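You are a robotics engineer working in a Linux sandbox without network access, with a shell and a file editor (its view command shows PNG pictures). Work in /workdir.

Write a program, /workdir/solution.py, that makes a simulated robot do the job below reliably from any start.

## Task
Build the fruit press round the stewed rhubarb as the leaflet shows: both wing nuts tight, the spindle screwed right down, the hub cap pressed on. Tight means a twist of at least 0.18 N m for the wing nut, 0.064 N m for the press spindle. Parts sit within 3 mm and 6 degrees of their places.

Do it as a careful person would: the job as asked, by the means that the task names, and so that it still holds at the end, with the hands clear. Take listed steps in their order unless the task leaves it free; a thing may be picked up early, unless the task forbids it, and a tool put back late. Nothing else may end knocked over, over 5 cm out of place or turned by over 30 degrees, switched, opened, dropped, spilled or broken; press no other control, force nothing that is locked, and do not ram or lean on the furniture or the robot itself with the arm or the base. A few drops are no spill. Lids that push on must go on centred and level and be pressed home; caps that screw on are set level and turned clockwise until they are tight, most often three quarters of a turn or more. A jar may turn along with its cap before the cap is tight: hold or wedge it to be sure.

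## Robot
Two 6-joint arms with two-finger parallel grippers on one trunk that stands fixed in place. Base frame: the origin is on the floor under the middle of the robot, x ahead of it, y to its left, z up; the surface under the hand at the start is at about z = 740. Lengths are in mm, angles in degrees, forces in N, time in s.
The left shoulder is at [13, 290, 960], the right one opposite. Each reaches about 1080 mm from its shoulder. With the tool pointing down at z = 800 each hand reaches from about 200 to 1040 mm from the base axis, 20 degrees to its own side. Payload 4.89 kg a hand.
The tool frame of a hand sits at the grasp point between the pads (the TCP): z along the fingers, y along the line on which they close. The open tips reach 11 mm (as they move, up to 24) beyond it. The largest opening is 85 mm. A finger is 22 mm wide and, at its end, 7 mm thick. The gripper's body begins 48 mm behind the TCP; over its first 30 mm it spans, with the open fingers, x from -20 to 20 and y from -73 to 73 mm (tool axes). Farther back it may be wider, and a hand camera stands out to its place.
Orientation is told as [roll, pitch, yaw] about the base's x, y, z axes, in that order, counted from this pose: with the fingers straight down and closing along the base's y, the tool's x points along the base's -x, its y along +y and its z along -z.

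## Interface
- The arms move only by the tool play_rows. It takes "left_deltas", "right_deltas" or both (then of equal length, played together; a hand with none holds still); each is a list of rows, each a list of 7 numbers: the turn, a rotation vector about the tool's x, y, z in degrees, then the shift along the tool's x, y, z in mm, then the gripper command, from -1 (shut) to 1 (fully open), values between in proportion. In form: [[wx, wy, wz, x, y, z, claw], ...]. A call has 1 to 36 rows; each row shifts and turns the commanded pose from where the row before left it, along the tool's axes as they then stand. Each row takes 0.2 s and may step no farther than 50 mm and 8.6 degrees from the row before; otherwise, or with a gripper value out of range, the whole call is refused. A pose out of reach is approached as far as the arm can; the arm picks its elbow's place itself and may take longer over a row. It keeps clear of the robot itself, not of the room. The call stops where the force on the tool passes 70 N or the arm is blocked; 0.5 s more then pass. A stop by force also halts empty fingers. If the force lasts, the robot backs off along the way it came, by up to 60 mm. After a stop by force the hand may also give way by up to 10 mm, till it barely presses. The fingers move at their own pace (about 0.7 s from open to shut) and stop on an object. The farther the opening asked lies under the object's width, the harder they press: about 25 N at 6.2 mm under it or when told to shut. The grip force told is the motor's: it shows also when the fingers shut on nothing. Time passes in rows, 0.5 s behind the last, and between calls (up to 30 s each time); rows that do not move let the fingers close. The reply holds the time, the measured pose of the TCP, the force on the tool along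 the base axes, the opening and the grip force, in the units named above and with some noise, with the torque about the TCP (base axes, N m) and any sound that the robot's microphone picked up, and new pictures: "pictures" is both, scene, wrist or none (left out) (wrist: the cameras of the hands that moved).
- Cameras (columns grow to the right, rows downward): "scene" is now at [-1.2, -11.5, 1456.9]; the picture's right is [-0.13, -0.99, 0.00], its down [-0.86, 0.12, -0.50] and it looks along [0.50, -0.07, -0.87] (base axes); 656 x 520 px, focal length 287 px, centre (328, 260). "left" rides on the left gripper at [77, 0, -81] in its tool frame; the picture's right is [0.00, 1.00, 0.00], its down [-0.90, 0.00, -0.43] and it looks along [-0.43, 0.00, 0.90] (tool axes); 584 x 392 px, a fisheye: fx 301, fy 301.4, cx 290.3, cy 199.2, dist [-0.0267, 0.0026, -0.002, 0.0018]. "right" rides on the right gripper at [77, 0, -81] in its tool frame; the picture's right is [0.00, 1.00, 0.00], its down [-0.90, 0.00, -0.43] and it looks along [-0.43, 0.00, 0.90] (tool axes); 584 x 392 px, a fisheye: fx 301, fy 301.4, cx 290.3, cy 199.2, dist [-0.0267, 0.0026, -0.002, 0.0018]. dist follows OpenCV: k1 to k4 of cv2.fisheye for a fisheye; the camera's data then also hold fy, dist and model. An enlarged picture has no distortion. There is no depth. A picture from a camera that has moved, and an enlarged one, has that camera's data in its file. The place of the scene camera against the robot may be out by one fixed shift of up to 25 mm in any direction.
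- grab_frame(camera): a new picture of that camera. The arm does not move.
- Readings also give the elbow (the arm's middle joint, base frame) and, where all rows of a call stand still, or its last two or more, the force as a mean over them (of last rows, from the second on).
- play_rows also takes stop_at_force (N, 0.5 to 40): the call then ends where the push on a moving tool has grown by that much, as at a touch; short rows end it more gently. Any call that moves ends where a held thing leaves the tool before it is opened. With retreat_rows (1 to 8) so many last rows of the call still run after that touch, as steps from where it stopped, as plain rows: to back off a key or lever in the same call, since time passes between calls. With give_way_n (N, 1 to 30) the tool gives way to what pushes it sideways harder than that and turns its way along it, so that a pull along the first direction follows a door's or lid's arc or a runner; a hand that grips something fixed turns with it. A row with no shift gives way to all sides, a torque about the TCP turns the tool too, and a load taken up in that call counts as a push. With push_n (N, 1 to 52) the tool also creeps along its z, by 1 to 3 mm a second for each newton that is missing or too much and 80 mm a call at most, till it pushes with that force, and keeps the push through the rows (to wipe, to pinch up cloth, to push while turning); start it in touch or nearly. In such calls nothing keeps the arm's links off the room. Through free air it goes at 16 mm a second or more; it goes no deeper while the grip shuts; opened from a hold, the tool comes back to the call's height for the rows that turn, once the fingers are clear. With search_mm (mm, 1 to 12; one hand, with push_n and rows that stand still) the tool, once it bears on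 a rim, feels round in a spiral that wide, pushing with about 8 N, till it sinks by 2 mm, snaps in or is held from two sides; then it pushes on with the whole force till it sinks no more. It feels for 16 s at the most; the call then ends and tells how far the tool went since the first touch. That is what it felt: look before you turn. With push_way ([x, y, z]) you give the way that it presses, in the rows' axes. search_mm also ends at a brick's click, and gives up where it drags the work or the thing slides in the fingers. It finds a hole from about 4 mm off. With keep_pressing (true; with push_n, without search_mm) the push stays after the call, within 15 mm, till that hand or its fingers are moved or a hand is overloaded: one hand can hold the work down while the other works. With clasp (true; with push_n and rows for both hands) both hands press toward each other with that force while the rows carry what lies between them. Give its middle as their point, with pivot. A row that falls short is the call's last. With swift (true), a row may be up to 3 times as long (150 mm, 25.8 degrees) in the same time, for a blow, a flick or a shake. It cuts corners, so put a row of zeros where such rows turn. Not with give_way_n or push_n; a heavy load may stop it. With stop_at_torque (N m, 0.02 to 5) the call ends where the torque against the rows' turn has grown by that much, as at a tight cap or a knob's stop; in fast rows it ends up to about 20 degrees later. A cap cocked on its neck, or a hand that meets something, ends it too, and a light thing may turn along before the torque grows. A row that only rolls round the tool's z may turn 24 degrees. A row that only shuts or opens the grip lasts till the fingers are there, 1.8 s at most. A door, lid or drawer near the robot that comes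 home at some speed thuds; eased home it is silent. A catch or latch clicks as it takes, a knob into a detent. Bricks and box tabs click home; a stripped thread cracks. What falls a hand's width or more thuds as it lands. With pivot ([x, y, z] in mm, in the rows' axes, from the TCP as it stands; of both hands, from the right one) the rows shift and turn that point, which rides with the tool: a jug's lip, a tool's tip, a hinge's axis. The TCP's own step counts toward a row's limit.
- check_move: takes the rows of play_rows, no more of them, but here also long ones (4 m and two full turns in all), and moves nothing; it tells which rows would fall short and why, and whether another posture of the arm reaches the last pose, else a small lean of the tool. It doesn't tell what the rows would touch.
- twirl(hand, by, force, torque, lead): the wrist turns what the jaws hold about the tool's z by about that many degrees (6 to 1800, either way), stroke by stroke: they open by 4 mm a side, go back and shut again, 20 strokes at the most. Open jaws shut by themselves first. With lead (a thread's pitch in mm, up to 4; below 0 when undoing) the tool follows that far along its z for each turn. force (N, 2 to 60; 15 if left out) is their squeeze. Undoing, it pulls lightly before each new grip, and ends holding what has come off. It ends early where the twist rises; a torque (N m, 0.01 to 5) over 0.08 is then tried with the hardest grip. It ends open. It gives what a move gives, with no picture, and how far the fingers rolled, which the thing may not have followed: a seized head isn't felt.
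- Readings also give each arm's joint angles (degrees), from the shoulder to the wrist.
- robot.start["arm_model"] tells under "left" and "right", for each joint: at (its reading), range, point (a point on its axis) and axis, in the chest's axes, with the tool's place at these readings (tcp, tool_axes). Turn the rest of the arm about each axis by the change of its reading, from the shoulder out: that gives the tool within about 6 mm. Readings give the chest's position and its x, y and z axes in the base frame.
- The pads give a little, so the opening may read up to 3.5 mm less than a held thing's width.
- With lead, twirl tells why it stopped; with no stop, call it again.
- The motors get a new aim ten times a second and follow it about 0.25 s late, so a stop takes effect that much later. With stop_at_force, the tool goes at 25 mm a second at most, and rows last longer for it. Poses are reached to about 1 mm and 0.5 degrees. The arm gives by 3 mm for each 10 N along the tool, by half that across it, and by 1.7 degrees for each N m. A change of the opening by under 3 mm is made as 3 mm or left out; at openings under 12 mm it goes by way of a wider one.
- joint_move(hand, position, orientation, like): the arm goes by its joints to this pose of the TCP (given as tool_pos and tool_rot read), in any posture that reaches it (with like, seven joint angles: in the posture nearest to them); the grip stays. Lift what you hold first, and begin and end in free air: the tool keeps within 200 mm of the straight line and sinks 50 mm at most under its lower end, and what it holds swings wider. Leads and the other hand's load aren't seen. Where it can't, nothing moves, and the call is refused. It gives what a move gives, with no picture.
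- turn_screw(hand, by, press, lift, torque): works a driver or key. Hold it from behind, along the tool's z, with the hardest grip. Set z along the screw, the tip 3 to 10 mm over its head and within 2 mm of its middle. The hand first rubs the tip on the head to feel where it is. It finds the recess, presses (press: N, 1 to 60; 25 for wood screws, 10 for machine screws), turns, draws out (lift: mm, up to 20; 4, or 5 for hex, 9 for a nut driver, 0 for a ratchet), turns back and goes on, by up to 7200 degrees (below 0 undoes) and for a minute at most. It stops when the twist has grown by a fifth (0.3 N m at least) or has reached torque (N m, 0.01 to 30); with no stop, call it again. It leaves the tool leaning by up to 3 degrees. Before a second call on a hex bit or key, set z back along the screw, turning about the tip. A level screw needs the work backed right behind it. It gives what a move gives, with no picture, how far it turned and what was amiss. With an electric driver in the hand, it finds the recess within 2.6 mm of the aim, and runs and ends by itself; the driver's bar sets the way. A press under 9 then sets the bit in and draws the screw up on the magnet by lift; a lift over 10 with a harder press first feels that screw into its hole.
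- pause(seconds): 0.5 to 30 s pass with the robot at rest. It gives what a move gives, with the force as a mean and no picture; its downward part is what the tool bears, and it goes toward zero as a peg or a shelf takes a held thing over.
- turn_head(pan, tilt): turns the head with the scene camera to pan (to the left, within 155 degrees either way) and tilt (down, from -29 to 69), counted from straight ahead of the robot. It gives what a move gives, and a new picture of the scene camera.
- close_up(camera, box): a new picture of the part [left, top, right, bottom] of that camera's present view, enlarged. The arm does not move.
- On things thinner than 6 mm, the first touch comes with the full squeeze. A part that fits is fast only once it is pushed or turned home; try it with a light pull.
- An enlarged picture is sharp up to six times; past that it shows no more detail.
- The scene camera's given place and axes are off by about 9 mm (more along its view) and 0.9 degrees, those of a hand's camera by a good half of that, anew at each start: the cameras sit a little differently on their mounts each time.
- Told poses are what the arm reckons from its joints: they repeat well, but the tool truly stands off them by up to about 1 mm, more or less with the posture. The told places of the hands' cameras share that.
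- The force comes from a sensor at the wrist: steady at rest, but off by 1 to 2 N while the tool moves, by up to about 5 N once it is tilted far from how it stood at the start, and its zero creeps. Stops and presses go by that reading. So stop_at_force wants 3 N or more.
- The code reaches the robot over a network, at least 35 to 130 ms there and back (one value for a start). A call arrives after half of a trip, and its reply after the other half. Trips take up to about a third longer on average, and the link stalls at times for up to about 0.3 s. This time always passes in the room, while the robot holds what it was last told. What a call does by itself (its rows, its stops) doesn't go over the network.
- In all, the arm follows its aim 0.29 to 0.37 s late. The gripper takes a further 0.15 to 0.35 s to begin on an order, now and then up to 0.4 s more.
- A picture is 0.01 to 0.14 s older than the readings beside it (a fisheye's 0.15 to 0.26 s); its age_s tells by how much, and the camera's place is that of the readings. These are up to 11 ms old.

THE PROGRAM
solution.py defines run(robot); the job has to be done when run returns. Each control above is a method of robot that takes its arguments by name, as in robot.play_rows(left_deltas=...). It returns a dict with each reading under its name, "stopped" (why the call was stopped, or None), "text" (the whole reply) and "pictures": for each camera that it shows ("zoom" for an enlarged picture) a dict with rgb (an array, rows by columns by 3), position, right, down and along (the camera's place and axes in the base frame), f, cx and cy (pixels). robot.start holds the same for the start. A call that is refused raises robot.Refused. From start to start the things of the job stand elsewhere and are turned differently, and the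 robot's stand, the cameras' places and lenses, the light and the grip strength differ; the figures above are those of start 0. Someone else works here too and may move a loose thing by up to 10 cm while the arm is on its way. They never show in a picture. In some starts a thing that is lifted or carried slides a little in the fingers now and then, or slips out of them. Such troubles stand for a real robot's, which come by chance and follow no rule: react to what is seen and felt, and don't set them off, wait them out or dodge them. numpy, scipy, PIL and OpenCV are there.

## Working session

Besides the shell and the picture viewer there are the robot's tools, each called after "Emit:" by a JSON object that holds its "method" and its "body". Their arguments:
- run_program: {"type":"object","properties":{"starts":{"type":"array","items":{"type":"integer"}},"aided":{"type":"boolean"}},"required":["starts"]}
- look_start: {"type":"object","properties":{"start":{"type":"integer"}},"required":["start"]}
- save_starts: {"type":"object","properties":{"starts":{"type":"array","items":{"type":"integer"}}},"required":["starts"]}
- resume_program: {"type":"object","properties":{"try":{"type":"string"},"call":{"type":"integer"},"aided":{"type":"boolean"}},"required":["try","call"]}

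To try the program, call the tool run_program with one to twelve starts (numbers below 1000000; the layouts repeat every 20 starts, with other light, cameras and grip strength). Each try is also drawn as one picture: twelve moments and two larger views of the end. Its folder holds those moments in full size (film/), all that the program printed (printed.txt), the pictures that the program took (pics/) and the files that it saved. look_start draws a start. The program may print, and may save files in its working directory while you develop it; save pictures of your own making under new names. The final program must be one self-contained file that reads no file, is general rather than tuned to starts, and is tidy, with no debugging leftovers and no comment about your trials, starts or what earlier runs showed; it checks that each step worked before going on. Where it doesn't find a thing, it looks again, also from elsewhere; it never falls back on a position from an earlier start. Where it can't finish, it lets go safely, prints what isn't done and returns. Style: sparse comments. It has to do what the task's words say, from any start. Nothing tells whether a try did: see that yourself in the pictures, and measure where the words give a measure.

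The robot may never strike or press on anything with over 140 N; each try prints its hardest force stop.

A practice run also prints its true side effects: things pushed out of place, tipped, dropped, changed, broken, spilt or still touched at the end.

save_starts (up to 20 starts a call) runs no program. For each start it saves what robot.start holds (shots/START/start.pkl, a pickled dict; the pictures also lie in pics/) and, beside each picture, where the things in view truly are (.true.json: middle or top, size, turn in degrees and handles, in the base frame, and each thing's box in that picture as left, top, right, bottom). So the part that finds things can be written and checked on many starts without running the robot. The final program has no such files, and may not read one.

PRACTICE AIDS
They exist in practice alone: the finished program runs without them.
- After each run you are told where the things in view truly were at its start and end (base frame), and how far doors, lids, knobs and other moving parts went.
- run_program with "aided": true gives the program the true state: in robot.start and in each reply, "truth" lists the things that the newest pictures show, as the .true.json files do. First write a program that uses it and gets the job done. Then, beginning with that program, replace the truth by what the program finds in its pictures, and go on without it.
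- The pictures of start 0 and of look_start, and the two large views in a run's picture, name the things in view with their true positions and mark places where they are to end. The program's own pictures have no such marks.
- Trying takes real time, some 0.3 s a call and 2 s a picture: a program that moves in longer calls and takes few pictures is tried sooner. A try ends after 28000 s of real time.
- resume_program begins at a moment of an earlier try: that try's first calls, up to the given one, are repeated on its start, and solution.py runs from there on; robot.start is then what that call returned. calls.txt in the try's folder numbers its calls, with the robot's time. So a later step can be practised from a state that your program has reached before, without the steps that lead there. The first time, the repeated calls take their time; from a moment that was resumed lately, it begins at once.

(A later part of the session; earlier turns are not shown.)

```bash
cd /workdir && cat src/15_arm.py src/40_bench.py
```

```text
# ---------------------------------------------------------------- the arms' build

SIDE = {'left': 1, 'right': -1}
LENS = np.array([77.0, 0.0, -81.0])
GAZE = np.array([-0.4307, 0.0, 0.9024])
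UPPER_ARM, FOREARM, WRIST_OFFSET, WRIST_LINK, TOOL_LENGTH = 425.0, 392.0, 134.0, 100.0, 242.0
JOINT_RANGE = np.array([[-170, 170], [-95, 112], [15, 156], [-66, 273], [30, 150], [-170, 170]])


def arm_base(hand):
    return np.array([60.0, 420.0 * SIDE[hand], 960.0])


def elbow_room(P):
    """How far points lie from the nearer of the arms' upright axes."""
    return np.min([np.linalg.norm((P - arm_base(hand))[..., :2], axis=-1) for hand in SIDE], 0)


def solve_arm(hand, T):
    """Joint angles and link points for tool poses (n, 4, 4); nan where they are out of reach."""
    s, base = SIDE[hand], arm_base(hand)
    x, z = T[:, :3, 0], T[:, :3, 2]
    wrist = T[:, :3, 3] - TOOL_LENGTH * z
    d = wrist - base
    with np.errstate(invalid='ignore'):
        pan = np.arctan2(d[:, 1], d[:, 0]) + s * np.arcsin(WRIST_OFFSET / np.hypot(d[:, 0], d[:, 1]))
        ahead = np.c_[np.cos(pan), np.sin(pan), 0 * pan]
        across = np.c_[-np.sin(pan), np.cos(pan), 0 * pan]
        link = unit(np.cross(z, across))
        knuckle = wrist - WRIST_LINK * link
        out, up = np.sum((knuckle - base) * ahead, 1), knuckle[:, 2] - base[2]
        bend = np.arccos((out ** 2 + up ** 2 - UPPER_ARM ** 2 - FOREARM ** 2) / (2 * UPPER_ARM * FOREARM))
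    lift = np.arctan2(out, up) - np.arctan2(FOREARM * np.sin(bend), UPPER_ARM + FOREARM * np.cos(bend))
    droop = np.arctan2(-link[:, 2], np.sum(link * ahead, 1))
    sway = np.pi / 2 + s * np.arcsin(np.sum(z * across, 1).clip(-1, 1))
    roll = -s * np.arctan2(np.sum(np.cross(-link, x) * z, 1), -np.sum(link * x, 1))
    q = np.degrees(np.c_[-s * pan, lift, bend, lift + bend - droop, sway, roll])
    elbow = base + UPPER_ARM * (np.sin(lift)[:, None] * ahead + np.cos(lift)[:, None] * UP)
    inward = -s * WRIST_OFFSET * across
    points = dict(shoulder=base + inward, upper_elbow=elbow + inward, elbow=elbow,
                  forearm_end=knuckle - inward, knuckle=knuckle, wrist=wrist)
    return q, points


def tool_pose(hand, q):
    """The tool's pose at these joint angles."""
    s = SIDE[hand]
    droop, pan = q[1] + q[2] - q[3], rot('z', -s * q[0])
    wrist = (UPPER_ARM * rot('y', q[1])[:, 2] + FOREARM * rot('y', q[1] + q[2])[:, 2]
             + WRIST_LINK * rot('y', droop)[:, 0] - (0, s * WRIST_OFFSET, 0))
    R = pan @ rot('y', droop) @ rot('x', s * (q[4] - 90)) @ rot('z', s * q[5]) @ DOWN
    return pose(arm_base(hand) + pan @ wrist + TOOL_LENGTH * R[:, 2], R)


def segment_distance(P, a, b):
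    ab = b - a
    t = (np.sum((P - a) * ab, -1) / np.sum(ab * ab, -1)).clip(0, 1)
    return np.linalg.norm(P - a - t[..., None] * ab, axis=-1)


def within_reach(hand, T, slack=0.0):
    """Which of the tool poses the arm takes without meeting a joint's end or its own upper arm."""
    q, points = solve_arm(hand, T)
    fine = np.all((q >= JOINT_RANGE[:, 0] - slack) & (q <= JOINT_RANGE[:, 1] + slack), 1)
    for P, room in ((points['wrist'], 235), (T[:, :3, 3], 170), (T[:, :3, 3] + T[:, :3, :3] @ LENS, 125)):
        fine &= segment_distance(P, points['shoulder'], points['upper_elbow']) > room - 3 * slack
    return fine


@functools.lru_cache(None)
def hand_spheres(opening):
    """The gripper and its camera as spheres (x, y, z, radius) in the tool's frame."""
    y, z = opening / 2, reach_of_tips(opening)
    knuckle = np.array([52 + opening / 12, -65 - opening / 3.5])
    finger = [(x, y + 3.5, z - back, 3.5) for x in (-7.5, 0, 7.5) for back in (3.5, 9, 15, 22, 30)]
    finger += [(x, y + out, z - 0.5, 0.5) for x in (-10.5, 10.5) for out in (0.5, 6.5)]
    finger += [(x, y + out, z - back, 4.5) for x in (-3, 3) for out, back in ((8, 17), (10.5, 22), (11.5, 28))]
    finger += [(x, y + out, z - back, 8) for x in (-6, 6) for out, back in ((7, 33), (15, 43), (24, 52))]
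    finger += [(x, *point, 14) for x in (-8, 8) for point in (knuckle, (knuckle + (y + 20, z - 56)) / 2)]
    body = [(0, side, -67, 21) for side in (-20, 0, 20)] + [(0, 0, -back, 43) for back in (100, 130, 160)]
    body += [(-45, side, -back, 24) for side in (-15, 15) for back in (95, 120)]
    body += [(55, 0, -100, 22), (84, -10, -88, 22), (84, 10, -88, 22)]
    return np.array(finger + [(x, -y, z, r) for x, y, z, r in finger] + body)


def arm_spheres(hand, T, opening):
    """Middles (n, m, 3) and radii of spheres that cover the hand, the wrist and the forearm."""
    local, p = hand_spheres(round(opening)), solve_arm(hand, T)[1]
    links = [(p['wrist'] + 45 * T[:, :3, 2], 48), (p['wrist'], 62), ((p['wrist'] + p['knuckle']) / 2, 50),
             (p['knuckle'], 62), ((p['knuckle'] + p['forearm_end']) / 2, 50), (p['forearm_end'], 62)]
    links += [(p['forearm_end'] + share * (p['elbow'] - p['forearm_end']), 55) for share in (0.2, 0.4, 0.6)]
    middles = np.concatenate([spread(T, local[:, :3]), np.stack([P for P, _ in links], 1)], 1)
    return middles, np.r_[local[:, 3], [radius for _, radius in links]]


# ---------------------------------------------------------------- the bench

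LOOSE_SLACK = np.array([3, 3, 3, 4, 4, 4.0])


class Trouble(Exception):
    """Something went wrong that a new look may mend."""


def slab(x, y, z, T=np.eye(4)):
    return Thing(Kind('room', None, Shape([box(x, y, *z)])), T)


def clearance(points, radii, things):
    """For each set of spheres (n, m, 3), the gap to the nearest of the things, up to 50 mm."""
    gaps = np.full(points.shape[:2], 50.0)
    radii = np.broadcast_to(radii, gaps.shape)
    for thing in things:
        corners = apply(thing.T, thing.shape.corners)
        outside = np.maximum(corners.min(0) - points, points - corners.max(0)).max(-1)
        near = outside - radii < gaps.min(1, keepdims=True)
        if near.any():
            gaps[near] = np.minimum(gaps[near], thing.distance(points[near]) - radii[near])
    return gaps.min(1)


def room_at(spots, reach, things):
    """The room that a part of that reach, and a hand over it, would have at each spot."""
    P = spots[:, None]
    return np.minimum(clearance(P + 5 * UP, reach, things), clearance(P + 120 * UP, 75, things))


class Bench:
    """What is known of the table and of the things on it."""

    def __init__(self):
        self.floor = [slab((-300, 1500), (-1500, 1500), (0, TABLE_HEIGHT))]
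        self.room = [slab((-300, 165), (-650, 650), (0, 785))]
        self.unseen = [slab((165, 1500), (-1500, 1500), (0, 990))]
        self.things, self.mistakes, self.misgrips = [], [], []
        self.base = self.mat = None

    @property
    def level(self):
        return self.mat.T[2, 3]

    def all_of(self, kind):
        return [thing for thing in self.things if thing.kind is kind]

    def others(self, *left_out):
        return [thing for thing in self.things if thing not in left_out]

    def obstacles(self, *left_out):
        return self.others(*left_out) + self.room + self.unseen

    def round_about(self, thing):
        """The obstacles beside a thing; for one that lies on the bare table, the mat is one of them."""
        return self.obstacles(thing) + [self.mat] * int(thing.bottom < self.level - 4)

    def ground(self, xy):
        """The height of what a loose part would rest on there."""
        line = np.c_[np.tile(xy, (220, 1)), self.level + np.arange(-20, 200)]
        carriers = self.floor + [thing for thing in self.things if thing.fitted or thing.kind is REST]
        return line[np.min([thing.distance(line) for thing in carriers], 0) < 0.5, 2].max()

    def trust(self, kind, P):
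        """Parts lie on the blue mat or near it; off it, bright steel and wood are easily mistaken."""
        local, half = apply(inv(self.mat.T), P)[:, :2], MAT.shape.corners.max(0)[:2]
        off, on_table = (np.abs(local) - half).max(1), local[:, 1] > -half[1] - TABLE_MARGIN
        beside = 0 if kind is STAND else 0.4 if kind.colour == 'mirror' else 1
        return np.where(off < -3, 1, on_table * beside / (1 + ((off - kind.shape.reach).clip(0) / 90) ** 2))

    def clashes(self, kind, T, former=None):
        """Whether the foot of such a part at T would lie inside something else."""
        P = apply(T, kind.shape.inside)
        foot = P[P[:, 2] < P[:, 2].min() + 8]
        return any(np.mean(other.distance(foot) < 1) > 0.2 for other in self.obstacles(former)
                   if {kind, other.kind} not in ({SPINDLE, STAND}, {WASHER, REST}))

    def credit(self, views, kind, T, former):
        """Low for a pose that floats, is sunk in or hardly in view, or where a near look has found nothing."""
        P = apply(T, kind.shape.cloud)
        sunk = -min(top.distance(P).min() for top in self.floor)
        afloat = min(other.distance(P).min() for other in self.floor + self.others(former))
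        afloat -= REST.shape.corners[:, 2].max() if kind is WASHER else 0
        doubts = sum(k is kind and np.linalg.norm(p - T[:3, 3]) < 20 for k, p in self.mistakes)
        return min(1, 3 * exposure(views, kind.shape, T)) * 0.4 ** doubts / (1 + (max(sunk, afloat, 0) / 7) ** 2)

    def detect(self, views, kind, low, high, count=1, former=None):
        """Likely poses of a part between low and high, the best first: (score, pose)."""
        found, level = [], former.bottom if former else self.level
        for rest in kind.rests:
            height = apply(kind.resting(rest, np.zeros(2), 0), kind.shape.cloud)[:, 2].max()
            spots = blobs(views, kind, rest, low, high, level + max(12, 0.7 * height), lambda P: self.trust(kind, P))
            laid = ((match, kind.resting(R, xy, self.ground(xy))) for match, R, xy in spots)
            likely = ((match, T) for match, T in laid
                      if exposure(views, kind.shape, T) > 0.1 and not self.clashes(kind, T, former))
            for match, T in itertools.islice(likely, count + (6 if kind is COLLAR else 3)):
                ends = [0] if abs(T[2, 2]) > 0.9 or kind.reversible else [0, 180]
                for start in [turned(T, a, apply(T, kind.shape.cloud.mean(0))) for a in ends]:
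                    found += [(share * np.sqrt(match) * self.credit(views, kind, T, former), T)
                              for share, T in settle(views, kind, start, 12, 9)]
        return sorted(found, key=lambda f: -f[0])

    def guesses(self, views, thing, found):
        """Rough poses for a thing, from ever wider searches for as long as nothing found is convincing."""
        kind, shape = thing.kind, thing.shape
        if best_of(found)[0] < 0.6 or len(kind.rests) > 1:
            xy, span = thing.middle[:2], 25 + shape.reach
            yield from settle(views, kind, thing.T, 12, 9)
            yield from self.detect(views, kind, xy - span, xy + span, 1, thing)[:4]
            yield fit(views, shape, best_of(found)[1], 3 * LOOSE_SLACK, (4, 3, 2))
        if best_of(found)[0] < 0.78 and len(kind.rests) > 1:
            xy = apply(best_of(found)[1], shape.middle)[:2]
            for rest in kind.rests:
                poses = [kind.resting(R, xy, max(self.level, self.ground(xy))) for R in kind.turns(rest, 8)]
                yield from search(views, shape, poses, grid(15, 1.5, (-9, -4.5, 0, 4.5)), 1)[:2]
        if 0.3 < best_of(found)[0] < 0.75 and kind.small:
            middle = apply(best_of(found)[1], shape.middle)
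            poses = [pose(middle - R @ shape.middle, R) for R in kind.tumbles(18)]
            for _, T in search(views, shape, poses, grid(10, 2, range(-10, 11, 2)), 1.2)[:12]:
                yield fit(views, shape, T, 3 * LOOSE_SLACK, (4, 3, 2))

    def identify(self, views, thing):
        """The pose of a thing in close views of where it is thought to be: (support, pose)."""
        kind, shape = thing.kind, thing.shape
        found = [fit(views, shape, thing.T, LOOSE_SLACK)]
        for _, T in self.guesses(views, thing, found):
            share, T = fit(views, shape, T, LOOSE_SLACK)
            found.append((share * min(1, exposure(views, shape, T) / 0.4) - 0.05, T))
        share, T = best_of(found)
        T = fit(views, shape, T, LOOSE_SLACK)[1]
        if kind is CAP:
            T = max(T, kind.flipped(T), key=lambda way: np.sum(borne_out(views, CAP_MOUTH, way) - 0.45))
        return share, kind.flipped(T) if kind.reversible and T[2, 2] < -0.5 else T

    def take_stock(self, views):
        """Finds all loose things anew, the large ones first."""
        self.things, self.unseen = [thing for thing in self.things if thing.fitted or thing.kind is REST], []
        T = search(among(views, self.obstacles()), MAT.shape, [self.mat.T], grid(45, 3), 2)[0][1]
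        self.mat.T = fit(views, MAT.shape, T, np.array([10, 10, 0.05, 0.01, 0.01, 2]), (6, 4, 2, 1.3))[1]
        corners = apply(self.mat.T, MAT.shape.corners)[:, :2]
        low, high = corners.min(0) - (60, 130), corners.max(0) + (90, 100)
        for kind, count in KIT.items():
            missing = count - len(self.all_of(kind))
            for score, T in self.detect(among(views, self.obstacles()), kind, low, high, missing) if missing else []:
                thing, fellows = Thing(kind, T), self.all_of(kind)
                twice = any(np.linalg.norm(other.middle - thing.middle) < 14 for other in fellows)
                if score > 0.12 and len(fellows) < count and not twice and not self.clashes(kind, T):
                    self.things.append(thing)
        for washer in self.all_of(WASHER):
            self.find_rest(views, washer)

    def find_rest(self, views, washer):
        """Adds the wooden rest under a washer that seems to float."""
        xy = washer.middle[:2]
        if 4 < washer.bottom - self.ground(xy) < 13:
            views = sharpest(among(views, []), washer.middle)[:3]
            poses = [REST.resting(R, xy, self.level) for R in REST.turns(UPRIGHT, 4)]
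            for _, T in search(among(views, self.obstacles()), REST.shape, poses, grid(3, 1), 1)[:1]:
                share, T = fit(views, REST.shape, T, LOOSE_SLACK / 3)
                if share > 0.45:
                    self.things.append(Thing(REST, T))

    def seated(self, thing):
        """The thing's pose, set level and down on its ground where it nearly is so."""
        T, axis = thing.T, thing.T[:3, 2] * np.copysign(1, thing.T[2, 2])
        if 0 < angle_between(axis, UP) < min(6, 180 / thing.shape.reach):
            T = turned(T, angle_between(axis, UP), thing.middle, np.cross(axis, UP))
        grounds = self.floor + (self.all_of(REST) if thing.kind is WASHER else [])
        P = apply(T, thing.shape.cloud)
        lowest = min(top.distance(P + 3 * UP).min() for top in grounds) - 3
        return shifted(T, -lowest * UP) if abs(lowest) < 2.5 else thing.T

    def bad_memories(self, T):
        """A cost for each of the tool's poses that is like one which has failed."""
        cost = np.zeros(len(T))
        for failed in self.misgrips:
            alike = np.abs(np.sum(T[:, :3, 1:3] * failed[:3, 1:3], 1)).min(1) > 0.985
            cost += 150 * (alike & (np.linalg.norm(T[:, :3, 3] - failed[:3, 3], axis=1) < 3))
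        return cost

    def neighbours(self, thing, reach):
        """The loose things within reach of this one, the nearest first."""
        P = apply(thing.T, thing.shape.cloud)
        gaps = {other: other.distance(P).min() for other in self.others(thing) if not other.fitted}
        return sorted((other for other in gaps if gaps[other] < reach), key=gaps.get)

    def lying_on(self, thing):
        P = np.vstack([apply(thing.T, thing.shape.cloud) + rise * UP for rise in (3, 8, 15)])
        return [other for other in self.neighbours(thing, 15)
                if other.middle[2] > thing.middle[2] and other.distance(P).min() < -1.5]

    def free_spots(self, thing, count=8):
        """Places on the mat with room for the thing and the hand, roomy and near ones first."""
        local, limit = grid(400, 20), MAT.shape.corners.max(0)[:2] - thing.shape.reach - 10
        spots = apply(self.mat.T, local[np.all(np.abs(local[:, :2]) < limit, 1)])
        room = room_at(spots, thing.shape.reach, self.obstacles(thing))
        handy = (elbow_room(spots) > 350) & (room > 12)
        found = []
        for i in np.argsort(np.linalg.norm(spots - thing.middle, axis=1) - 12 * room):
            if handy[i] and len(found) < count and all(np.linalg.norm(spots[i] - p) > 45 for p in found):
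                found.append(spots[i])
        return found
```

```bash
cd /workdir && cat src/20_parts.py src/90_debug.py; cat build.py; cat lg.sh
```

```text
# ---------------------------------------------------------------- the parts, as measured on the kit

TABLE_HEIGHT, MAT_THICKNESS, TABLE_MARGIN = 740.0, 9.0, 40.0
PLATE_TOP, PAN_FLOOR, RHUBARB, SHOULDER, STUD_TOP = 24.0, 28.0, 73.0, 126.0, 181.5
POST, BLOCK_OFFSET = 100.0, 20.0
UPRIGHT, LYING, FLIPPED = np.eye(3), rot('x', 90), rot('x', 180)
ROUND = 0


def arc(radius, angles):
    return radius * np.c_[np.cos(np.radians(angles)), np.sin(np.radians(angles))]


def spun(degrees):
    return pose(R=rot('z', degrees))


def level_ways(headings):
    return np.c_[arc(1, headings), np.zeros(len(headings))]


ANY = level_ways(range(0, 180, 15))
LEANS = (0, 12, 24, 36, 48, 60)


class Pinch:
    """A place for the pads: its middle, the lines on which they may close, and how deep the tips go.

    The pads may lean and stand aside by the amounts given. On a part that lies askew they reach
    deeper, to both ends of the span. A rough pinch serves only to move the part to a better place.
    """

    def __init__(self, middle, ways, width, depths, cost=0, leans=LEANS, asides=(0, 4, 7), span=0, rough=False):
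        self.middle, self.ways = np.array(middle, float), np.vstack([ways, np.negative(ways)])
        self.width, self.depths, self.cost, self.span, self.rough = width, depths, cost, span, rough
        self.leans, self.asides = ({*values, *np.negative(values)} for values in (leans, asides))


class Kind:
    """A sort of part. period: its symmetry about z; rests: how it may be found lying; drop: how far it may fall."""

    def __init__(self, name, colour, shape, period=ROUND, pinches=(), rests=(UPRIGHT,), reversible=False, drop=2.5):
        self.name, self.colour, self.shape, self.period = name, colour, shape, period
        self.pinches, self.rests, self.reversible, self.drop = pinches, rests, reversible, drop
        self.small = shape.reach < 28

    def resting(self, R, xy, ground):
        """The pose with this orientation, its middle over xy and its lowest point on the ground."""
        middle = R @ self.shape.middle
        return pose((*(xy - middle[:2]), ground - (self.shape.corners @ R[2]).min()), R)

    def turns(self, rest, step):
        """The orientations that look different while it lies that way."""
        span = self.period if abs(rest[2, 2]) > 0.9 else 180 if self.reversible else 360
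        n = max(1, int(np.ceil(span / step)))
        return [rot('z', span * i / n) @ rest for i in range(n)]

    def tumbles(self, step):
        """Orientations all round, about that many degrees apart."""
        for tilt in range(step, 91 if self.reversible else 181, step):
            n = max(1, round(360 * np.sin(np.radians(tilt)) / step))
            for i, roll in itertools.product(range(n), range(0, self.period or 1, step)):
                yield rot('z', 360 * i / n) @ rot('x', tilt) @ rot('z', roll)

    def flipped(self, T):
        return T @ turned(np.eye(4), 180, self.shape.middle, 'x')

    def likenesses(self, T, step=15):
        """The poses in which the part looks as it does at T."""
        ways = [T, self.flipped(T)] if self.reversible else [T]
        return np.array([way @ spun(a) for way in ways for a in range(0, 360, self.period or step)])


def wall_pinches(radius, z, width, depth, step):
    ways = level_ways(range(0, 360, step))
    return [Pinch(radius * way + z * UP, way, width, [depth], 0, (0, 12), [0]) for way in ways]


def bar_pinches(y, z, width, offset):
    plain = [Pinch((x, y, z), Y, width, (7, 5, 3, 1), abs(x), asides=[0]) for x in (0, -offset, offset)]
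    return plain + [Pinch((0, y, z + 3), Y, width, [3], 30, LEANS[2:], [7])]


WING = [(7.5, 1.3), (15.4, 4.1), (20.8, 13.1), (20, 21.6), (14.6, 21.7), (7.5, 11.4)]

MAT = Kind('mat', 'blue', Shape([box((-410.4, 410.4), (-163.8, 163.8), -MAT_THICKNESS, 0)], spacing=6), 180)
LEAFLET = Kind('leaflet', 'grey', Shape([box((-219, 219), (0, 310), -2, 0, pose(R=rot('x', 53)))], spacing=6), 360)
EASEL = Kind('room round the leaflet', None, Shape(
    [Prism([(-16, 0), (260, 0), (200, 260), (178, 260)], -234, 234, pose(R=rot('z', 90) @ LYING))]))
BASE = Kind('base', 'red', Shape(
    [box((-120, 120), (-85, 85), 3, 19.5), box((-115, 115), (-80, 80), 0, PLATE_TOP, drawn=False)]
    + [box((75, 88), (-3, 3), PLATE_TOP, 32, spun(a), drawn=False) for a in range(45, 360, 90)]
    + [tube for x in (-POST, POST) for tube in (
        Tube(12, PLATE_TOP, 28.7, xy=(x, 0), drawn=False), Tube(7.5, 19, 122, xy=(x, 0)),
        Tube(8, 120, 125.6, xy=(x, 0), drawn=False), Tube(3.8, 125, 179.3, xy=(x, 0)))],
    [(x, 0, z, r) for x in (-POST, POST) for z, r in ((28.7, 12), (125.6, 8))], 2.5), 180)
POSTS = Kind('posts', None, Shape([Tube(8, 0, STUD_TOP, xy=(x, 0)) for x in (-POST, POST)]))
STAND = Kind('spindle stand', 'wood', Shape([box((-20, 20), (-20, 20), 0, 32)], [(0, 0, 32, 7.7)]), 90)
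REST = Kind('washer rest', 'wood', Shape([box((-22, 22), (-5, 5), 0, 8)], spacing=1), 180)
PAN = Kind('juice pan', 'grey', Shape(
    [Tube(74.3, 0, 24, 71), Tube(71, 0, 4, drawn=False)]
    + [box((56.5, 60), (-3.5, 3.5), 4, 10, spun(a)) for a in range(0, 360, 60)], spacing=2),
    60, wall_pinches(72.6, 16, 4, 8, 30))
BASKET = Kind('basket', 'warm', Shape(
    [box((48.5, 55.2), (-6.7, 6.7), 0, 75, spun(a)) for a in range(0, 360, 20)]
    + [Tube(48.5, 0, 45, drawn=False)], spacing=4), 20, wall_pinches(51.8, 62, 6.5, 11, 20))
BOARD = Kind('half-round board', 'wood', Shape(
    [Prism(arc(46, np.linspace(1.3, 178.7, 13)), 0, 12), box((-32.7, 32.7), (13, 27), 12, 31)], spacing=2),
    360, bar_pinches(20, 23, 14, 12))
BLOCK = Kind('pressing block', 'brown', Shape([box((-40, 40), (-10, 10), 0, 20)]),
             180, bar_pinches(0, 11, 20, 15))
PAD = Kind('pressure pad', 'black', Shape([Tube(29, 0, 14, marks=[(8, 14)])]),
           ROUND, [Pinch((0, 0, 7), ANY, 58, (4.5, 3, 1.5))])
COLLAR = Kind('spacer collar', 'black', Shape([Tube(11, 0, 24, 5)], spacing=1),
              ROUND, [Pinch((0, 0, 12), ANY, 22, (7, 5, 3, 1.5)), Pinch((0, 0, 12), UP, 24, (7, 4, 1), rough=True)],
              (UPRIGHT, LYING), True)
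BEAM = Kind('cross beam', 'red', Shape(
    [box((-118, 118), (-17, 17), 0, 20)],
    [(0, 0, 20, 13), (0, 0, 20, 7), (POST, 0, 20, 4.7), (-POST, 0, 20, 4.7)], 2),
    180, bar_pinches(0, 11, 34, 15))
WASHER = Kind('washer', 'mirror', Shape([Tube(12, 0, 3, 4.7)], spacing=1),
              ROUND, [Pinch((0, 0, 1.5), ANY, 24, (3, 1.3), leans=[0])], reversible=True, drop=4.5)
NUT = Kind('wing nut', 'gold', Shape(
    [Tube(8.25, 0, 12.2, 5)] + [Prism(WING, -1.6, 1.6, pose(R=rot('z', a) @ LYING)) for a in (0, 180)], spacing=1),
    180, [Pinch((0, 0, 17), X, 41.5, (8, 7, 6, 5, 4, 3, 2, 1.3), 0, [0], (0, 2, 4), 41.5),
          Pinch((0, 0, 9), UP, 19, (6, 5), 0, LEANS[:2], (0, 2), rough=True),
          Pinch((0, 0, 8), Y, 16.5, (4, 2), 0, LEANS[:3], (0, 4), rough=True)], (UPRIGHT, LYING, rot('x', 123)))
SPINDLE = Kind('spindle', 'mirror', Shape(
    [Tube(3.9, 0, 14.5), Tube(5.3, 14.5, 49.6), Tube(15.1, 49.6, 65.8), Tube(4.9, 65.8, 94.8)], spacing=1),
    ROUND, [Pinch((0, 0, 58), ANY, 30, (7, 5, 3), asides=(0, 4)),
            Pinch((0, 0, 35), ANY, 13, (6, 4), 20, (0, 24), (0, 4), rough=True),
            Pinch((0, 0, 80), ANY, 10, (6, 4), 40, (0, 24), (0, 4), rough=True)], (UPRIGHT, LYING))
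WHEEL = Kind('hand wheel', 'black', Shape(
    [Tube(13, 0, 21.7, 5.3), Ring(37.8, 4.9, 4.7)]
    + [box((13, 33.2), (-2.75, 2.75), 2.3, 7.6, spun(a)) for a in range(0, 360, 60)]),
    60, [Pinch((0, 0, 16), ANY, 26, (5, 3.5), leans=LEANS[:3])])
CAP = Kind('hub cap', 'gold', Shape([Tube(11, 0, 13.4)], spacing=1),
           ROUND, [Pinch((0, 0, 7), ANY, 22, (4.5, 3, 1.5)), Pinch((0, 0, 6.7), UP, 13.4, (7, 4, 1), rough=True)],
           (UPRIGHT, LYING, FLIPPED))
CAP_MOUTH = Shape([Tube(11, 0, 13.4, drawn=False)], [(0, 0, 0, 5.1)], 1)
KIT = {PAN: 1, BASKET: 1, BEAM: 1, WHEEL: 1, PAD: 1, BOARD: 2, BLOCK: 2, STAND: 1, SPINDLE: 1,
       WASHER: 2, CAP: 1, NUT: 2, COLLAR: 2}


class Thing:
    def __init__(self, kind, T):
        self.kind, self.shape, self.T = kind, kind.shape, T
        self.fitted = False
        self.misses = 0

    @property
    def middle(self):
        return apply(self.T, self.shape.middle)

    @property
    def top(self):
        return apply(self.T, self.shape.corners)[:, 2].max()

    @property
    def bottom(self):
        return apply(self.T, self.shape.corners)[:, 2].min()

    def distance(self, P):
        return self.shape.distance(apply(inv(self.T), P))


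def reach_of_tips(opening):
    """How far the finger tips stand beyond the TCP: they swing forward as they shut."""
    return np.sqrt(57.5 ** 2 - (opening / 2 - 5.5) ** 2) - 33


def finger_outline(opening):
    """One finger as convex polygons in the tool's y and z, each with its half width."""
    y, z = opening / 2, reach_of_tips(opening)
    knuckle = (55 + opening / 12, -63 - opening / 3.5)
    return [([(y, z), (y, z - 38), (y + 7, z - 38), (y + 7, z)], 11),
            ([(y + 7, z - 12.5), (y + 7, z - 40), (y + 19, z - 40), (y + 15.5, z - 20), (y + 12.5, z - 12.5)], 8),
            ([(y + 7, z - 18), (y + 7, z - 50), (y + 32, z - 52), (y + 14, z - 34)], 13.5),
            ([(y + 2, z - 40), (6, -80), (knuckle[0] + 7, knuckle[1] - 8), (knuckle[0] + 7, knuckle[1] + 4),
              (y + 32, z - 48)], 19.5)]


@functools.lru_cache(None)
def fingers(opening):
    side_view = np.array([[0.0, 0, 1], [1, 0, 0], [0, 1, 0]])
    solids = [Prism(polygon, -half, half, pose(R=rot('z', a) @ side_view))
              for a in (0, 180) for polygon, half in finger_outline(opening)]
    return Shape(solids + [box((-20, 20), (-30, 30), -80, -48), Tube(38, -150, -70)])


# ---------------------------------------------------------------- DEBUG (development builds only)
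import time, pickle, traceback, base64, os
np.set_printoptions(precision=1, suppress=True, linewidth=200)
LOG = open('log.txt', 'w')
DBG = dict(t=0, calls=0, job=None, shots=[], t0=time.time())
def log(*a): print('%7.1f %4d' % (DBG['t'], DBG['calls']), *a, file=LOG, flush=True)
def ps(T):
    return '%s tilt %.1f yaw %.1f' % (T[:3, 3], tilt_of(T), yaw_of(T))
class Spy:
    def __init__(s, robot): s.r = robot; s.start = robot.start; s.Refused = robot.Refused
    def __getattr__(s, name):
        f = getattr(s.r, name)
        def call(**kw):
            r = f(**kw); DBG['calls'] += 1; DBG['t'] = r.get('time', DBG['t']) or DBG['t']; DBG['reply'] = r
            if name == 'check_move' and 'short' in r['text']: log('   check:', r['text'][:200])
            if name in ('play_rows', 'pause'):
                h = DBG['job'].arm.hand if name == 'pause' else [k for k in kw if k.endswith('_deltas')][0][:-7]
                opts = {k: v for k, v in kw.items() if not k.endswith('_deltas')}
                extra = [l[:220] for l in r['text'].split('\n') if l.strip() and not l.startswith(('time', 'left_', 'right_', 'chest', 'head pan', 'left joints', 'right joints', 'stops so far'))]
                if opts or r['stopped'] or extra or VERBOSE:
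                    log('     .', h[0], len(kw.get(h + '_deltas', [])), opts, r[h + '_tool_pos'], r[h + '_tool_rot'], 'F', r[h + '_ft_force'], 'T', r[h + '_torque'], 'gap', r[h + '_finger_gap'], r[h + '_gripper_force'], ('STOP ' + r['stopped'][:150]) if r['stopped'] else '', [e for e in extra if not (r['stopped'] and r['stopped'][:30] in e)] or '')
            return r
        return call
VERBOSE = True
def wrap_method(cls, name, before=None, after=None):
    f = getattr(cls, name)
    def g(self, *a, **k):
        c = before(self, *a, **k) if before else None
        try: r = f(self, *a, **k)
        except Trouble as e:
            if not getattr(e, 'logged', 0): log('TROUBLE in', name, ':', e); e.logged = 1
            raise
        if after: after(self, r, c, *a, **k)
        return r
    setattr(cls, name, g)
def draw(view, items, tag):
    im = view.rgb[..., ::-1].copy()
    for shape, T in items:
        for u in view.outline(shape, T)[1]: cv2.circle(im, (int(round(u[0] * 8)), int(round(u[1] * 8))), 6, (0, 255, 0), -1, cv2.LINE_AA, 3)
    cv2.putText(im, '%d %s' % (view.call, tag), (4, 18), 0, .6, (0, 255, 255), 2)
    cv2.imwrite('o%04d_%s.jpg' % (view.call, tag.split()[0]), im, [cv2.IMWRITE_JPEG_QUALITY, 85])
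def keep(self, view, c, *a, **k):
    view.call = DBG['calls']; DBG['shots'].append(view); DBG['shots'] = DBG['shots'][-8:]
    job = DBG['job']
    pickle.dump(dict(rgb=view.rgb, tool=view.tool, mount=view.mount.copy(), in_tool=view.in_tool, f=view.f, centre=view.centre, gap=self.gap, hand=self.hand, hold=self.hold if self.held else None,
                     held=self.held and self.held.kind.name, things=[(t.kind.name, t.T, t.fitted) for t in self.bench.things], mat=self.bench.mat.T, base=self.base, done=job.done), open('v%04d.pkl' % view.call, 'wb')) if SAVE_VIEWS else None
SAVE_VIEWS = True
wrap_method(Arm, 'look', after=keep)
wrap_method(Bench, 'identify', after=lambda s, r, c, *a: DBG.update(share=r[0]))
wrap_method(Arm, 'hubs', lambda s: log('- HUBS'))
def after_inspect(self, ok, T0, thing):
    share = DBG['share']
    log('inspect', thing.kind.name, '%.2f' % share, ps(thing.T), 'moved %.1f %.1f' % apart(T0, thing.T), 'miss %.1f %.1f %.1f' % STEPS[self.done].miss(thing.T, self.arm.base), 'roll %.0f' % np.degrees(np.arcsin(thing.T[2, 0])))
    for v in DBG['shots'][-2:]: draw(v, [(thing.shape, thing.T)], 'inspect %.2f' % share)
wrap_method(Job, 'inspect', lambda s, t: t.T, after_inspect)
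_ll = Job.last_look
def last_look(self, thing):
    T0 = thing.T
    try: _ll(self, thing)
    finally:
        v = DBG['shots'][-1]; sh = support([v], thing.shape, thing.T); log('last look %.2f' % sh, ps(thing.T), 'moved %.1f %.1f' % apart(T0, thing.T)); draw(v, [(thing.shape, thing.T)], 'last %.2f' % sh)
Job.last_look = last_look
def after_hold(self, r, H0):
    a = self.arm; v = DBG['shots'][-1]; sh = support([v], a.held.shape, a.tool @ a.hold); m = a.held.shape.middle
    log('hold %.2f' % sh, 'shift', apply(a.hold, m) - apply(H0, m), 'turn', rotvec(a.hold[:3, :3] @ H0[:3, :3].T), 'gap', a.gap); draw(v, [(a.held.shape, a.tool @ a.hold)], 'hold %.2f' % sh)
wrap_method(Job, 'check_hold', lambda s: s.arm.hold, after_hold)
def after_survey(self, r, c):
    for t in self.bench.things:
        if not t.fitted: log('  found', t.kind.name, t.middle, 'tilt %.0f yaw %.0f' % (tilt_of(t.T), yaw_of(t.T)))
    for v in among(DBG['shots'][-6:], []): draw(v, [(t.shape, t.T) for t in self.bench.things + [self.bench.mat]], 'survey')
wrap_method(Job, 'survey', lambda s: log('SURVEY'), after_survey)
def after_cal(self, r, c, arm):
    log('calibrated', arm.hand, ps(arm.base), 'mount', apply(arm.mount, LENS) - LENS, rotvec(arm.mount[:3, :3]), ['%.2f' % support([v], BASE.shape, arm.base) for v in DBG['shots'][-5:]])
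    for v in DBG['shots'][-5:]: draw(v, [(BASE.shape, arm.base)], 'cal')
wrap_method(Job, 'calibrate_camera', after=after_cal)
def state(job):
    ts = lambda L: [(t.kind.name, t.T, t.fitted) for t in L]
    return dict(things=ts(job.bench.things), room=[t.T for t in job.bench.room], mat=job.bench.mat.T, done=job.done, hand=job.arm.hand, surveys=job.surveys,
                arms={h: (a.mount, a.base, a.aim, a.opening, a.camera.in_tool, a.camera.f, a.camera.centre, a.camera.dist) for h, a in job.arms.items()})
def before_step(self, step):
    log('=== STEP', self.done, step.kind.name, 'wall %.0f cpu %.0f' % (time.time() - DBG['t0'], time.process_time()))
    pickle.dump(dict(state(self), calls=DBG['calls']), open('state%02d.pkl' % self.done, 'wb'))
    if self.done >= STOP_AT: raise SystemExit
wrap_method(Job, 'fit_part', before_step)
wrap_method(Job, 'follow_base', lambda s: s.arm.base, lambda s, r, B: log('- follow_base', ps(s.arm.base), 'moved %.1f %.1f' % apart(B, s.arm.base)))
for n in ('nudge', 'pick', 'put', 'lower', 'start_thread', 'take_for_turning', 'screw_down', 'tighten', 'press_home', 'recover', 'set_down'):
    wrap_method(Job, n, lambda s, *a, n=n, **k: log('-', n, s.arm.hand))
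_plans = plans
def plans(arms, thing, step, ranks):
    for arm, g in _plans(arms, thing, step, ranks):
        log('plan', arm.hand, 'pinch', g.pinch.middle, 'facing', g.facing, 'lean', g.lean, 'depth', g.depth, 'aside', g.aside, thing.kind.name, ps(g.at(thing.T))); yield arm, g
STOP_AT = 99
RESUME = None
_Job_init = Job.__init__
def job_init(self, robot):
    DBG['job'] = self
    if RESUME: robot.start = dict(robot.start, pictures={h: robot.r.grab_frame(camera=h)['pictures'][h] for h in SIDE})
    _Job_init(self, robot)
    if not RESUME: return
    S = pickle.loads(base64.b64decode(RESUME)); b = self.bench; kinds = {k.name: k for k in [*KIT, BASE, REST]}; DBG['calls'] = S['calls'] + 2
    for name, T, fitted in S['things']: b.things.append(Thing(kinds[name], T)); b.things[-1].fitted = fitted
    self.furnish(b.things.pop(0).T, S['mat'], S['room'][1]); b.things.insert(0, b.things.pop()); b.unseen = []
    self.done, self.arm, self.surveys = S['done'], self.arms[S['hand']], S['surveys']
    for h, (m, base, aim, op, it, f, c, d) in S['arms'].items():
        a = self.arms[h]; a.mount[:] = m; a.base, a.aim, a.opening = base, aim, op
    self.build = self.assemble
Job.__init__ = job_init
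_run = run
def run(robot):
    try: _run(Spy(robot))
    except SystemExit: pass
    except Exception: log(traceback.format_exc()); print(traceback.format_exc()[-600:])
    log('END done', DBG['job'].done, 'wall %.0f cpu %.0f' % (time.time() - DBG['t0'], time.process_time()))
_fit_part = Job.fit_part
def fit_part(self, step):
    try: _fit_part(self, step)
    except Trouble as e:
        if step.kind is not NUT or self.arm.held: raise
        log('SKIPPED', e); print('skipped', step.kind.name, e)
Job.fit_part = fit_part
"""python3 build.py [final] | [stop=N] [resume=runs/xxx/stateNN.pkl] [extra=file.py]"""
import sys,glob,base64,pickle
a=dict(x.split('=') for x in sys.argv[1:] if '=' in x)
files=sorted(glob.glob('/workdir/src/[0-8]*.py'))
s=''.join(open(f).read() for f in files)
if 'final' not in sys.argv:
    s+=open('/workdir/src/90_debug.py').read()
    if 'stop' in a: s+='STOP_AT = %s\n'%a['stop']
    if 'noviews' in sys.argv: s+='SAVE_VIEWS = False\n'
    if 'resume' in a:
        raw=open(a['resume'],'rb').read(); s+='RESUME = %r\n'%base64.b64encode(raw); print('resume at call',pickle.loads(raw)['calls'])
    if 'extra' in a: s+=open(a['extra']).read()
open('/workdir/solution.py','w').write(s); print(len(s.split('\n')),'lines')
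#!/bin/bash
# lg.sh RUN START FROM TO [width] : log lines by call number
awk -v a=$3 -v b=$4 '{c=substr($0,9,4)+0} c>=a&&c<=b' runs/$1_start$2/log.txt | grep -v "  found" | sed -e 's/^ *[0-9.]* *//; s/stopped in row//; s/ ([a-z]* hand)//; s/, /,/g; s/  */ /g; s/{} //; s/; the commanded pose is now.*//; s/stop_at_//g; s/(the readings are from after the stop)//' -e "s/'//g" | cut -c1-${5:-150}
```

```bash
cd /workdir && grep -n "plan \|check:\|TROUBLE\|=== STEP\|SURVEY\|inspect" runs/021_start140/log.txt | sed -n 1,90p | cut -c1-260
```

```text
16:   66.8   37 SURVEY
44:   91.2   57 === STEP 0 juice pan wall 435 cpu 65
47:  127.7   63 inspect juice pan 0.68 [314.8 164.6 748.3] tilt 0.7 yaw 30.0 moved 0.7 1.0 miss 226.2 -25.0 0.7 roll -0
49:  127.7   63 plan left pinch [62.9 36.3 16. ] facing 0 lean 0 depth 8 aside 0 juice pan [351.3 227.4 781.6] tilt 180.0 yaw 150.0
70:  163.8   87 inspect juice pan 0.81 [340.8 -60.4 771.9] tilt 0.2 yaw -29.5 moved 0.9 0.6 miss 1.0 -1.5 0.6 roll 0
71:  163.8   87 === STEP 1 basket wall 500 cpu 68
74:  174.0   93 inspect basket 0.85 [490.6 152.7 748. ] tilt 0.3 yaw 4.3 moved 0.3 0.4 miss 261.0 -29.1 5.6 roll 0
76:  174.0   93 plan left pinch [ -9. -51.  62.] facing 0 lean 0 depth 11 aside 0 basket [485.4 101.3 824.7] tilt 180.0 yaw -5.7
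97:  214.4  117 inspect basket 0.81 [340.5 -60.2 776.7] tilt 0.2 yaw 69.6 moved 0.8 0.3 miss 0.6 -0.7 0.4 roll 0
98:  214.4  117 === STEP 2 half-round board wall 560 cpu 74
102:  228.5  124 inspect half-round board 0.98 [304.6 274.9 748. ] tilt 0.1 yaw -0.2 moved 1.3 0.4 miss 363.5 -74.2 89.9 roll 0
104:  228.5  124 plan left pinch [ 0. 20. 23.] facing 0 lean 12 depth 7 aside 0 half-round board [308.2 294.9 789.3] tilt 168.0 yaw 179.8
125:  269.9  148 inspect half-round board 0.96 [340.2 -61.  821.1] tilt 0.3 yaw -91.0 moved 1.4 0.9 miss 1.3 -1.4 1.0 roll -0
126:  269.9  148 === STEP 3 half-round board wall 615 cpu 78
129:  279.4  154 inspect half-round board 0.95 [479.7 311.3 749.2] tilt 0.4 yaw -81.9 moved 1.8 2.5 miss 418.8 -72.8 171.8 roll -0
131:  279.4  154 plan left pinch [ 0. 20. 23.] facing 0 lean 0 depth 7 aside 0 half-round board [499.6 314.  789.7] tilt 180.0 yaw 98.1
153:  322.8  179 inspect half-round board 0.96 [339.5 -61.5 821.5] tilt 0.5 yaw 89.9 moved 0.8 0.5 miss 1.2 -1.1 0.5 roll -0
154:  322.8  179 === STEP 4 pressing block wall 672 cpu 81
160:  343.4  189 inspect pressing block 0.88 [ 225.6 -369.1  748.5] tilt 0.2 yaw 86.6 moved 0.4 0.5 miss 348.1 -105.0 86.5 roll 0
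162:  343.4  189 plan left pinch [ 0.  0. 11.] facing 1 lean 0 depth 7 aside 0 pressing block [ 225.6 -369.2  777.5] tilt 180.0 yaw 86.6
164:  349.4  192    check: left hand would fall short: row 16, 17, 18, 19, 20 (row 16: the arm would meet the other arm; short by 8.0 mm and 1.0 degrees; no clear posture reaches the last pose from here)
165:  349.4  193    check: left hand would fall short: row 16, 17, 18, 19, 20 (row 16: the arm would meet the other arm; short by 11.0 mm and 1.0 degrees; no clear posture reaches the last pose from here)
166:  349.4  194    check: left hand would fall short: row 16, 17, 18, 19, 20 (row 16: the arm would meet the other arm; short by 12.0 mm and 1.0 degrees; no clear posture reaches the last pose from here)
167:  349.4  194 plan left pinch [ 0.  0. 11.] facing 0 lean 0 depth 7 aside 0 pressing block [ 225.6 -369.2  777.5] tilt 180.0 yaw -93.4
168:  349.4  195    check: left hand would fall short: row 16, 17, 18, 19, 20 (row 16: the arm would meet the other arm; short by 6.0 mm and 0.0 degrees; no clear posture reaches the last pose from here)
169:  349.4  196    check: left hand would fall short: row 16, 17, 18, 19, 20 (row 16: the arm would meet the other arm; short by 8.0 mm and 0.0 degrees; no clear posture reaches the last pose from here)
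170:  349.4  197    check: left hand would fall short: row 16, 17, 18, 19, 20 (row 16: the arm would meet the other arm; short by 11.0 mm and 0.0 degrees; no clear posture reaches the last pose from here)
171:  349.4  197 plan left pinch [15.  0. 11.] facing 1 lean 0 depth 7 aside 0 pressing block [ 226.5 -354.2  777.5] tilt 180.0 yaw 86.6
172:  349.4  198    check: left hand would fall short: row 16, 17, 18, 19 (row 16: the arm would meet the other arm; short by 116.0 mm and 9.0 degrees; no clear posture reaches the last pose from here)
173:  349.4  199    check: left hand would fall short: row 16, 17, 18, 19 (row 16: the arm would meet the other arm; short by 118.0 mm and 9.0 degrees; no clear posture reaches the last pose from here)
174:  349.4  200    check: left hand would fall short: row 16, 17, 18, 19 (row 16: the arm would meet the other arm; short by 120.0 mm and 9.0 degrees; no clear posture reaches the last pose from here)
175:  349.4  200 plan left pinch [-15.   0.  11.] facing 1 lean 0 depth 7 aside 0 pressing block [ 224.8 -384.1  777.5] tilt 180.0 yaw 86.6
176:  349.4  201    check: left hand would fall short: row 16, 17, 18, 19, 20 (row 16: the arm would meet the other arm; short by 8.0 mm and 1.0 degrees; no clear posture reaches the last pose from here)
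177:  349.4  202    check: left hand would fall short: row 16, 17, 18, 19, 20 (row 16: the arm would meet the other arm; short by 11.0 mm and 1.0 degrees; no clear posture reaches the last pose from here)
178:  349.4  203    check: left hand would fall short: row 16, 17, 18, 19, 20 (row 16: the arm would meet the other arm; short by 8.0 mm and 1.0 degrees; no clear posture reaches the last pose from here)
179:  349.4  203 plan right pinch [ 0.  0. 14.] facing 0 lean 48 depth 3 aside 7 pressing block [ 226.3 -358.   782.7] tilt 132.0 yaw -93.4
180:  349.4  204    check: right hand would fall short: row 9 (row 9: the arm would meet the robot's body; short by 6.0 mm and 0.0 degrees; another posture of the arm reaches the last pose)
181:  349.4  205    check: right hand would fall short: row 9 (row 9: the arm would meet the robot's body; short by 6.0 mm and 0.0 degrees; another posture of the arm reaches the last pose)
182:  349.4  206    check: right hand would fall short: row 9 (row 9: the arm would meet the robot's body; short by 6.0 mm and 0.0 degrees; another posture of the arm reaches the last pose)
183:  349.4  206 plan right pinch [ 0.  0. 11.] facing 0 lean 48 depth 1 aside 0 pressing block [ 226.7 -351.9  775.8] tilt 132.0 yaw -93.4
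184:  349.4  207    check: right hand would fall short: row 9 (row 9: the arm would meet the robot's body; short by 15.0 mm and 0.0 degrees; another posture of the arm reaches the last pose)
185:  349.4  208    check: right hand would fall short: row 9 (row 9: the arm would meet the robot's body; short by 15.0 mm and 0.0 degrees; another posture of the arm reaches the last pose)
186:  349.4  209    check: right hand would fall short: row 9 (row 9: the arm would meet the robot's body; short by 15.0 mm and 0.0 degrees; another posture of the arm reaches the last pose)
187:  349.4  209 plan right pinch [15.  0. 11.] facing 0 lean 48 depth 1 aside 0 pressing block [ 227.6 -336.9  775.8] tilt 132.0 yaw -93.4
188:  349.4  210    check: right hand would fall short: row 9 (row 9: the arm would meet the robot's body; short by 15.0 mm and 0.0 degrees; another posture of the arm reaches the last pose)
189:  349.4  211    check: right hand would fall short: row 9 (row 9: the arm would meet the robot's body; short by 15.0 mm and 0.0 degrees; another posture of the arm reaches the last pose)
190:  349.4  212    check: right hand would fall short: row 9 (row 9: the arm would meet the robot's body; short by 15.0 mm and 0.0 degrees; another posture of the arm reaches the last pose)
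191:  349.4  212 plan right pinch [-15.   0.  11.] facing 0 lean 48 depth 1 aside 0 pressing block [ 225.8 -366.8  775.8] tilt 132.0 yaw -93.4
192:  349.4  213    check: right hand would fall short: row 9 (row 9: the arm would meet the robot's body; short by 16.0 mm and 0.0 degrees; another posture of the arm reaches the last pose)
193:  349.4  214    check: right hand would fall short: row 9 (row 9: the arm would meet the robot's body; short by 16.0 mm and 0.0 degrees; another posture of the arm reaches the last pose)
194:  349.4  215    check: right hand would fall short: row 9 (row 9: the arm would meet the robot's body; short by 16.0 mm and 0.0 degrees; another posture of the arm reaches the last pose)
195:  349.4  215 plan left pinch [ 0.  0. 11.] facing 1 lean 0 depth 7 aside 0 pressing block [ 225.6 -369.2  777.5] tilt 180.0 yaw 86.6
196:  349.4  216    check: left hand would fall short: row 16, 17, 18, 19, 20 (row 16: the arm would meet the other arm; short by 8.0 mm and 1.0 degrees; no clear posture reaches the last pose from here)
197:  349.4  217    check: left hand would fall short: row 16, 17, 18, 19, 20 (row 16: the arm would meet the other arm; short by 11.0 mm and 1.0 degrees; no clear posture reaches the last pose from here)
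198:  349.4  218    check: left hand would fall short: row 16, 17, 18, 19, 20 (row 16: the arm would meet the other arm; short by 12.0 mm and 1.0 degrees; no clear posture reaches the last pose from here)
199:  349.4  218 plan left pinch [ 0.  0. 11.] facing 0 lean 0 depth 7 aside 0 pressing block [ 225.6 -369.2  777.5] tilt 180.0 yaw -93.4
200:  349.4  219    check: left hand would fall short: row 16, 17, 18, 19, 20 (row 16: the arm would meet the other arm; short by 6.0 mm and 0.0 degrees; no clear posture reaches the last pose from here)
201:  349.4  220    check: left hand would fall short: row 16, 17, 18, 19, 20 (row 16: the arm would meet the other arm; short by 8.0 mm and 0.0 degrees; no clear posture reaches the last pose from here)
202:  349.4  221    check: left hand would fall short: row 16, 17, 18, 19, 20 (row 16: the arm would meet the other arm; short by 11.0 mm and 0.0 degrees; no clear posture reaches the last pose from here)
203:  349.4  221 plan left pinch [15.  0. 11.] facing 1 lean 0 depth 7 aside 0 pressing block [ 226.5 -354.2  777.5] tilt 180.0 yaw 86.6
204:  349.4  222    check: left hand would fall short: row 16, 17, 18, 19 (row 16: the arm would meet the other arm; short by 116.0 mm and 9.0 degrees; no clear posture reaches the last pose from here)
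205:  349.4  223    check: left hand would fall short: row 16, 17, 18, 19 (row 16: the arm would meet the other arm; short by 118.0 mm and 9.0 degrees; no clear posture reaches the last pose from here)
206:  349.4  224    check: left hand would fall short: row 16, 17, 18, 19 (row 16: the arm would meet the other arm; short by 120.0 mm and 9.0 degrees; no clear posture reaches the last pose from here)
207:  349.4  224 plan left pinch [-15.   0.  11.] facing 1 lean 0 depth 7 aside 0 pressing block [ 224.8 -384.1  777.5] tilt 180.0 yaw 86.6
208:  349.4  225    check: left hand would fall short: row 16, 17, 18, 19, 20 (row 16: the arm would meet the other arm; short by 8.0 mm and 1.0 degrees; no clear posture reaches the last pose from here)
209:  349.4  226    check: left hand would fall short: row 16, 17, 18, 19, 20 (row 16: the arm would meet the other arm; short by 11.0 mm and 1.0 degrees; no clear posture reaches the last pose from here)
210:  349.4  227    check: left hand would fall short: row 16, 17, 18, 19, 20 (row 16: the arm would meet the other arm; short by 8.0 mm and 1.0 degrees; no clear posture reaches the last pose from here)
211:  349.4  227 plan right pinch [ 0.  0. 14.] facing 0 lean 48 depth 3 aside 7 pressing block [ 226.3 -358.   782.7] tilt 132.0 yaw -93.4
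212:  349.4  228    check: right hand would fall short: row 9 (row 9: the arm would meet the robot's body; short by 6.0 mm and 0.0 degrees; another posture of the arm reaches the last pose)
213:  349.4  229    check: right hand would fall short: row 9 (row 9: the arm would meet the robot's body; short by 6.0 mm and 0.0 degrees; another posture of the arm reaches the last pose)
214:  349.4  230    check: right hand would fall short: row 9 (row 9: the arm would meet the robot's body; short by 6.0 mm and 0.0 degrees; another posture of the arm reaches the last pose)
215:  349.4  230 plan right pinch [ 0.  0. 11.] facing 0 lean 48 depth 1 aside 0 pressing block [ 226.7 -351.9  775.8] tilt 132.0 yaw -93.4
216:  349.4  231    check: right hand would fall short: row 9 (row 9: the arm would meet the robot's body; short by 15.0 mm and 0.0 degrees; another posture of the arm reaches the last pose)
217:  349.4  232    check: right hand would fall short: row 9 (row 9: the arm would meet the robot's body; short by 15.0 mm and 0.0 degrees; another posture of the arm reaches the last pose)
218:  349.4  233    check: right hand would fall short: row 9 (row 9: the arm would meet the robot's body; short by 15.0 mm and 0.0 degrees; another posture of the arm reaches the last pose)
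219:  349.4  233 plan right pinch [15.  0. 11.] facing 0 lean 48 depth 1 aside 0 pressing block [ 227.6 -336.9  775.8] tilt 132.0 yaw -93.4
220:  349.4  234    check: right hand would fall short: row 9 (row 9: the arm would meet the robot's body; short by 15.0 mm and 0.0 degrees; another posture of the arm reaches the last pose)
221:  349.4  235    check: right hand would fall short: row 9 (row 9: the arm would meet the robot's body; short by 15.0 mm and 0.0 degrees; another posture of the arm reaches the last pose)
222:  349.4  236    check: right hand would fall short: row 9 (row 9: the arm would meet the robot's body; short by 15.0 mm and 0.0 degrees; another posture of the arm reaches the last pose)
223:  349.4  236 plan right pinch [-15.   0.  11.] facing 0 lean 48 depth 1 aside 0 pressing block [ 225.8 -366.8  775.8] tilt 132.0 yaw -93.4
224:  349.4  237    check: right hand would fall short: row 9 (row 9: the arm would meet the robot's body; short by 16.0 mm and 0.0 degrees; another posture of the arm reaches the last pose)
225:  349.4  238    check: right hand would fall short: row 9 (row 9: the arm would meet the robot's body; short by 16.0 mm and 0.0 degrees; another posture of the arm reaches the last pose)
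226:  349.4  239    check: right hand would fall short: row 9 (row 9: the arm would meet the robot's body; short by 16.0 mm and 0.0 degrees; another posture of the arm reaches the last pose)
227:  349.4  239 plan left pinch [ 0.  0. 11.] facing 1 lean 0 depth 7 aside 0 pressing block [344.  201.7 777.5] tilt 180.0 yaw 146.6
228:  349.4  239 plan left pinch [ 0.  0. 11.] facing 1 lean 0 depth 7 aside 0 pressing block [ 225.6 -369.2  777.5] tilt 180.0 yaw 86.6
229:  349.4  240    check: left hand would fall short: row 16, 17, 18, 19, 20 (row 16: the arm would meet the other arm; short by 8.0 mm and 1.0 degrees; no clear posture reaches the last pose from here)
230:  349.4  241    check: left hand would fall short: row 16, 17, 18, 19, 20 (row 16: the arm would meet the other arm; short by 11.0 mm and 1.0 degrees; no clear posture reaches the last pose from here)
231:  349.4  242    check: left hand would fall short: row 16, 17, 18, 19, 20 (row 16: the arm would meet the other arm; short by 12.0 mm and 1.0 degrees; no clear posture reaches the last pose from here)
232:  349.4  242 plan left pinch [ 0.  0. 11.] facing 0 lean 0 depth 7 aside 0 pressing block [344.  201.7 777.5] tilt 180.0 yaw 146.6
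233:  349.4  242 plan left pinch [ 0.  0. 11.] facing 0 lean 0 depth 7 aside 0 pressing block [ 225.6 -369.2  777.5] tilt 180.0 yaw -93.4
```

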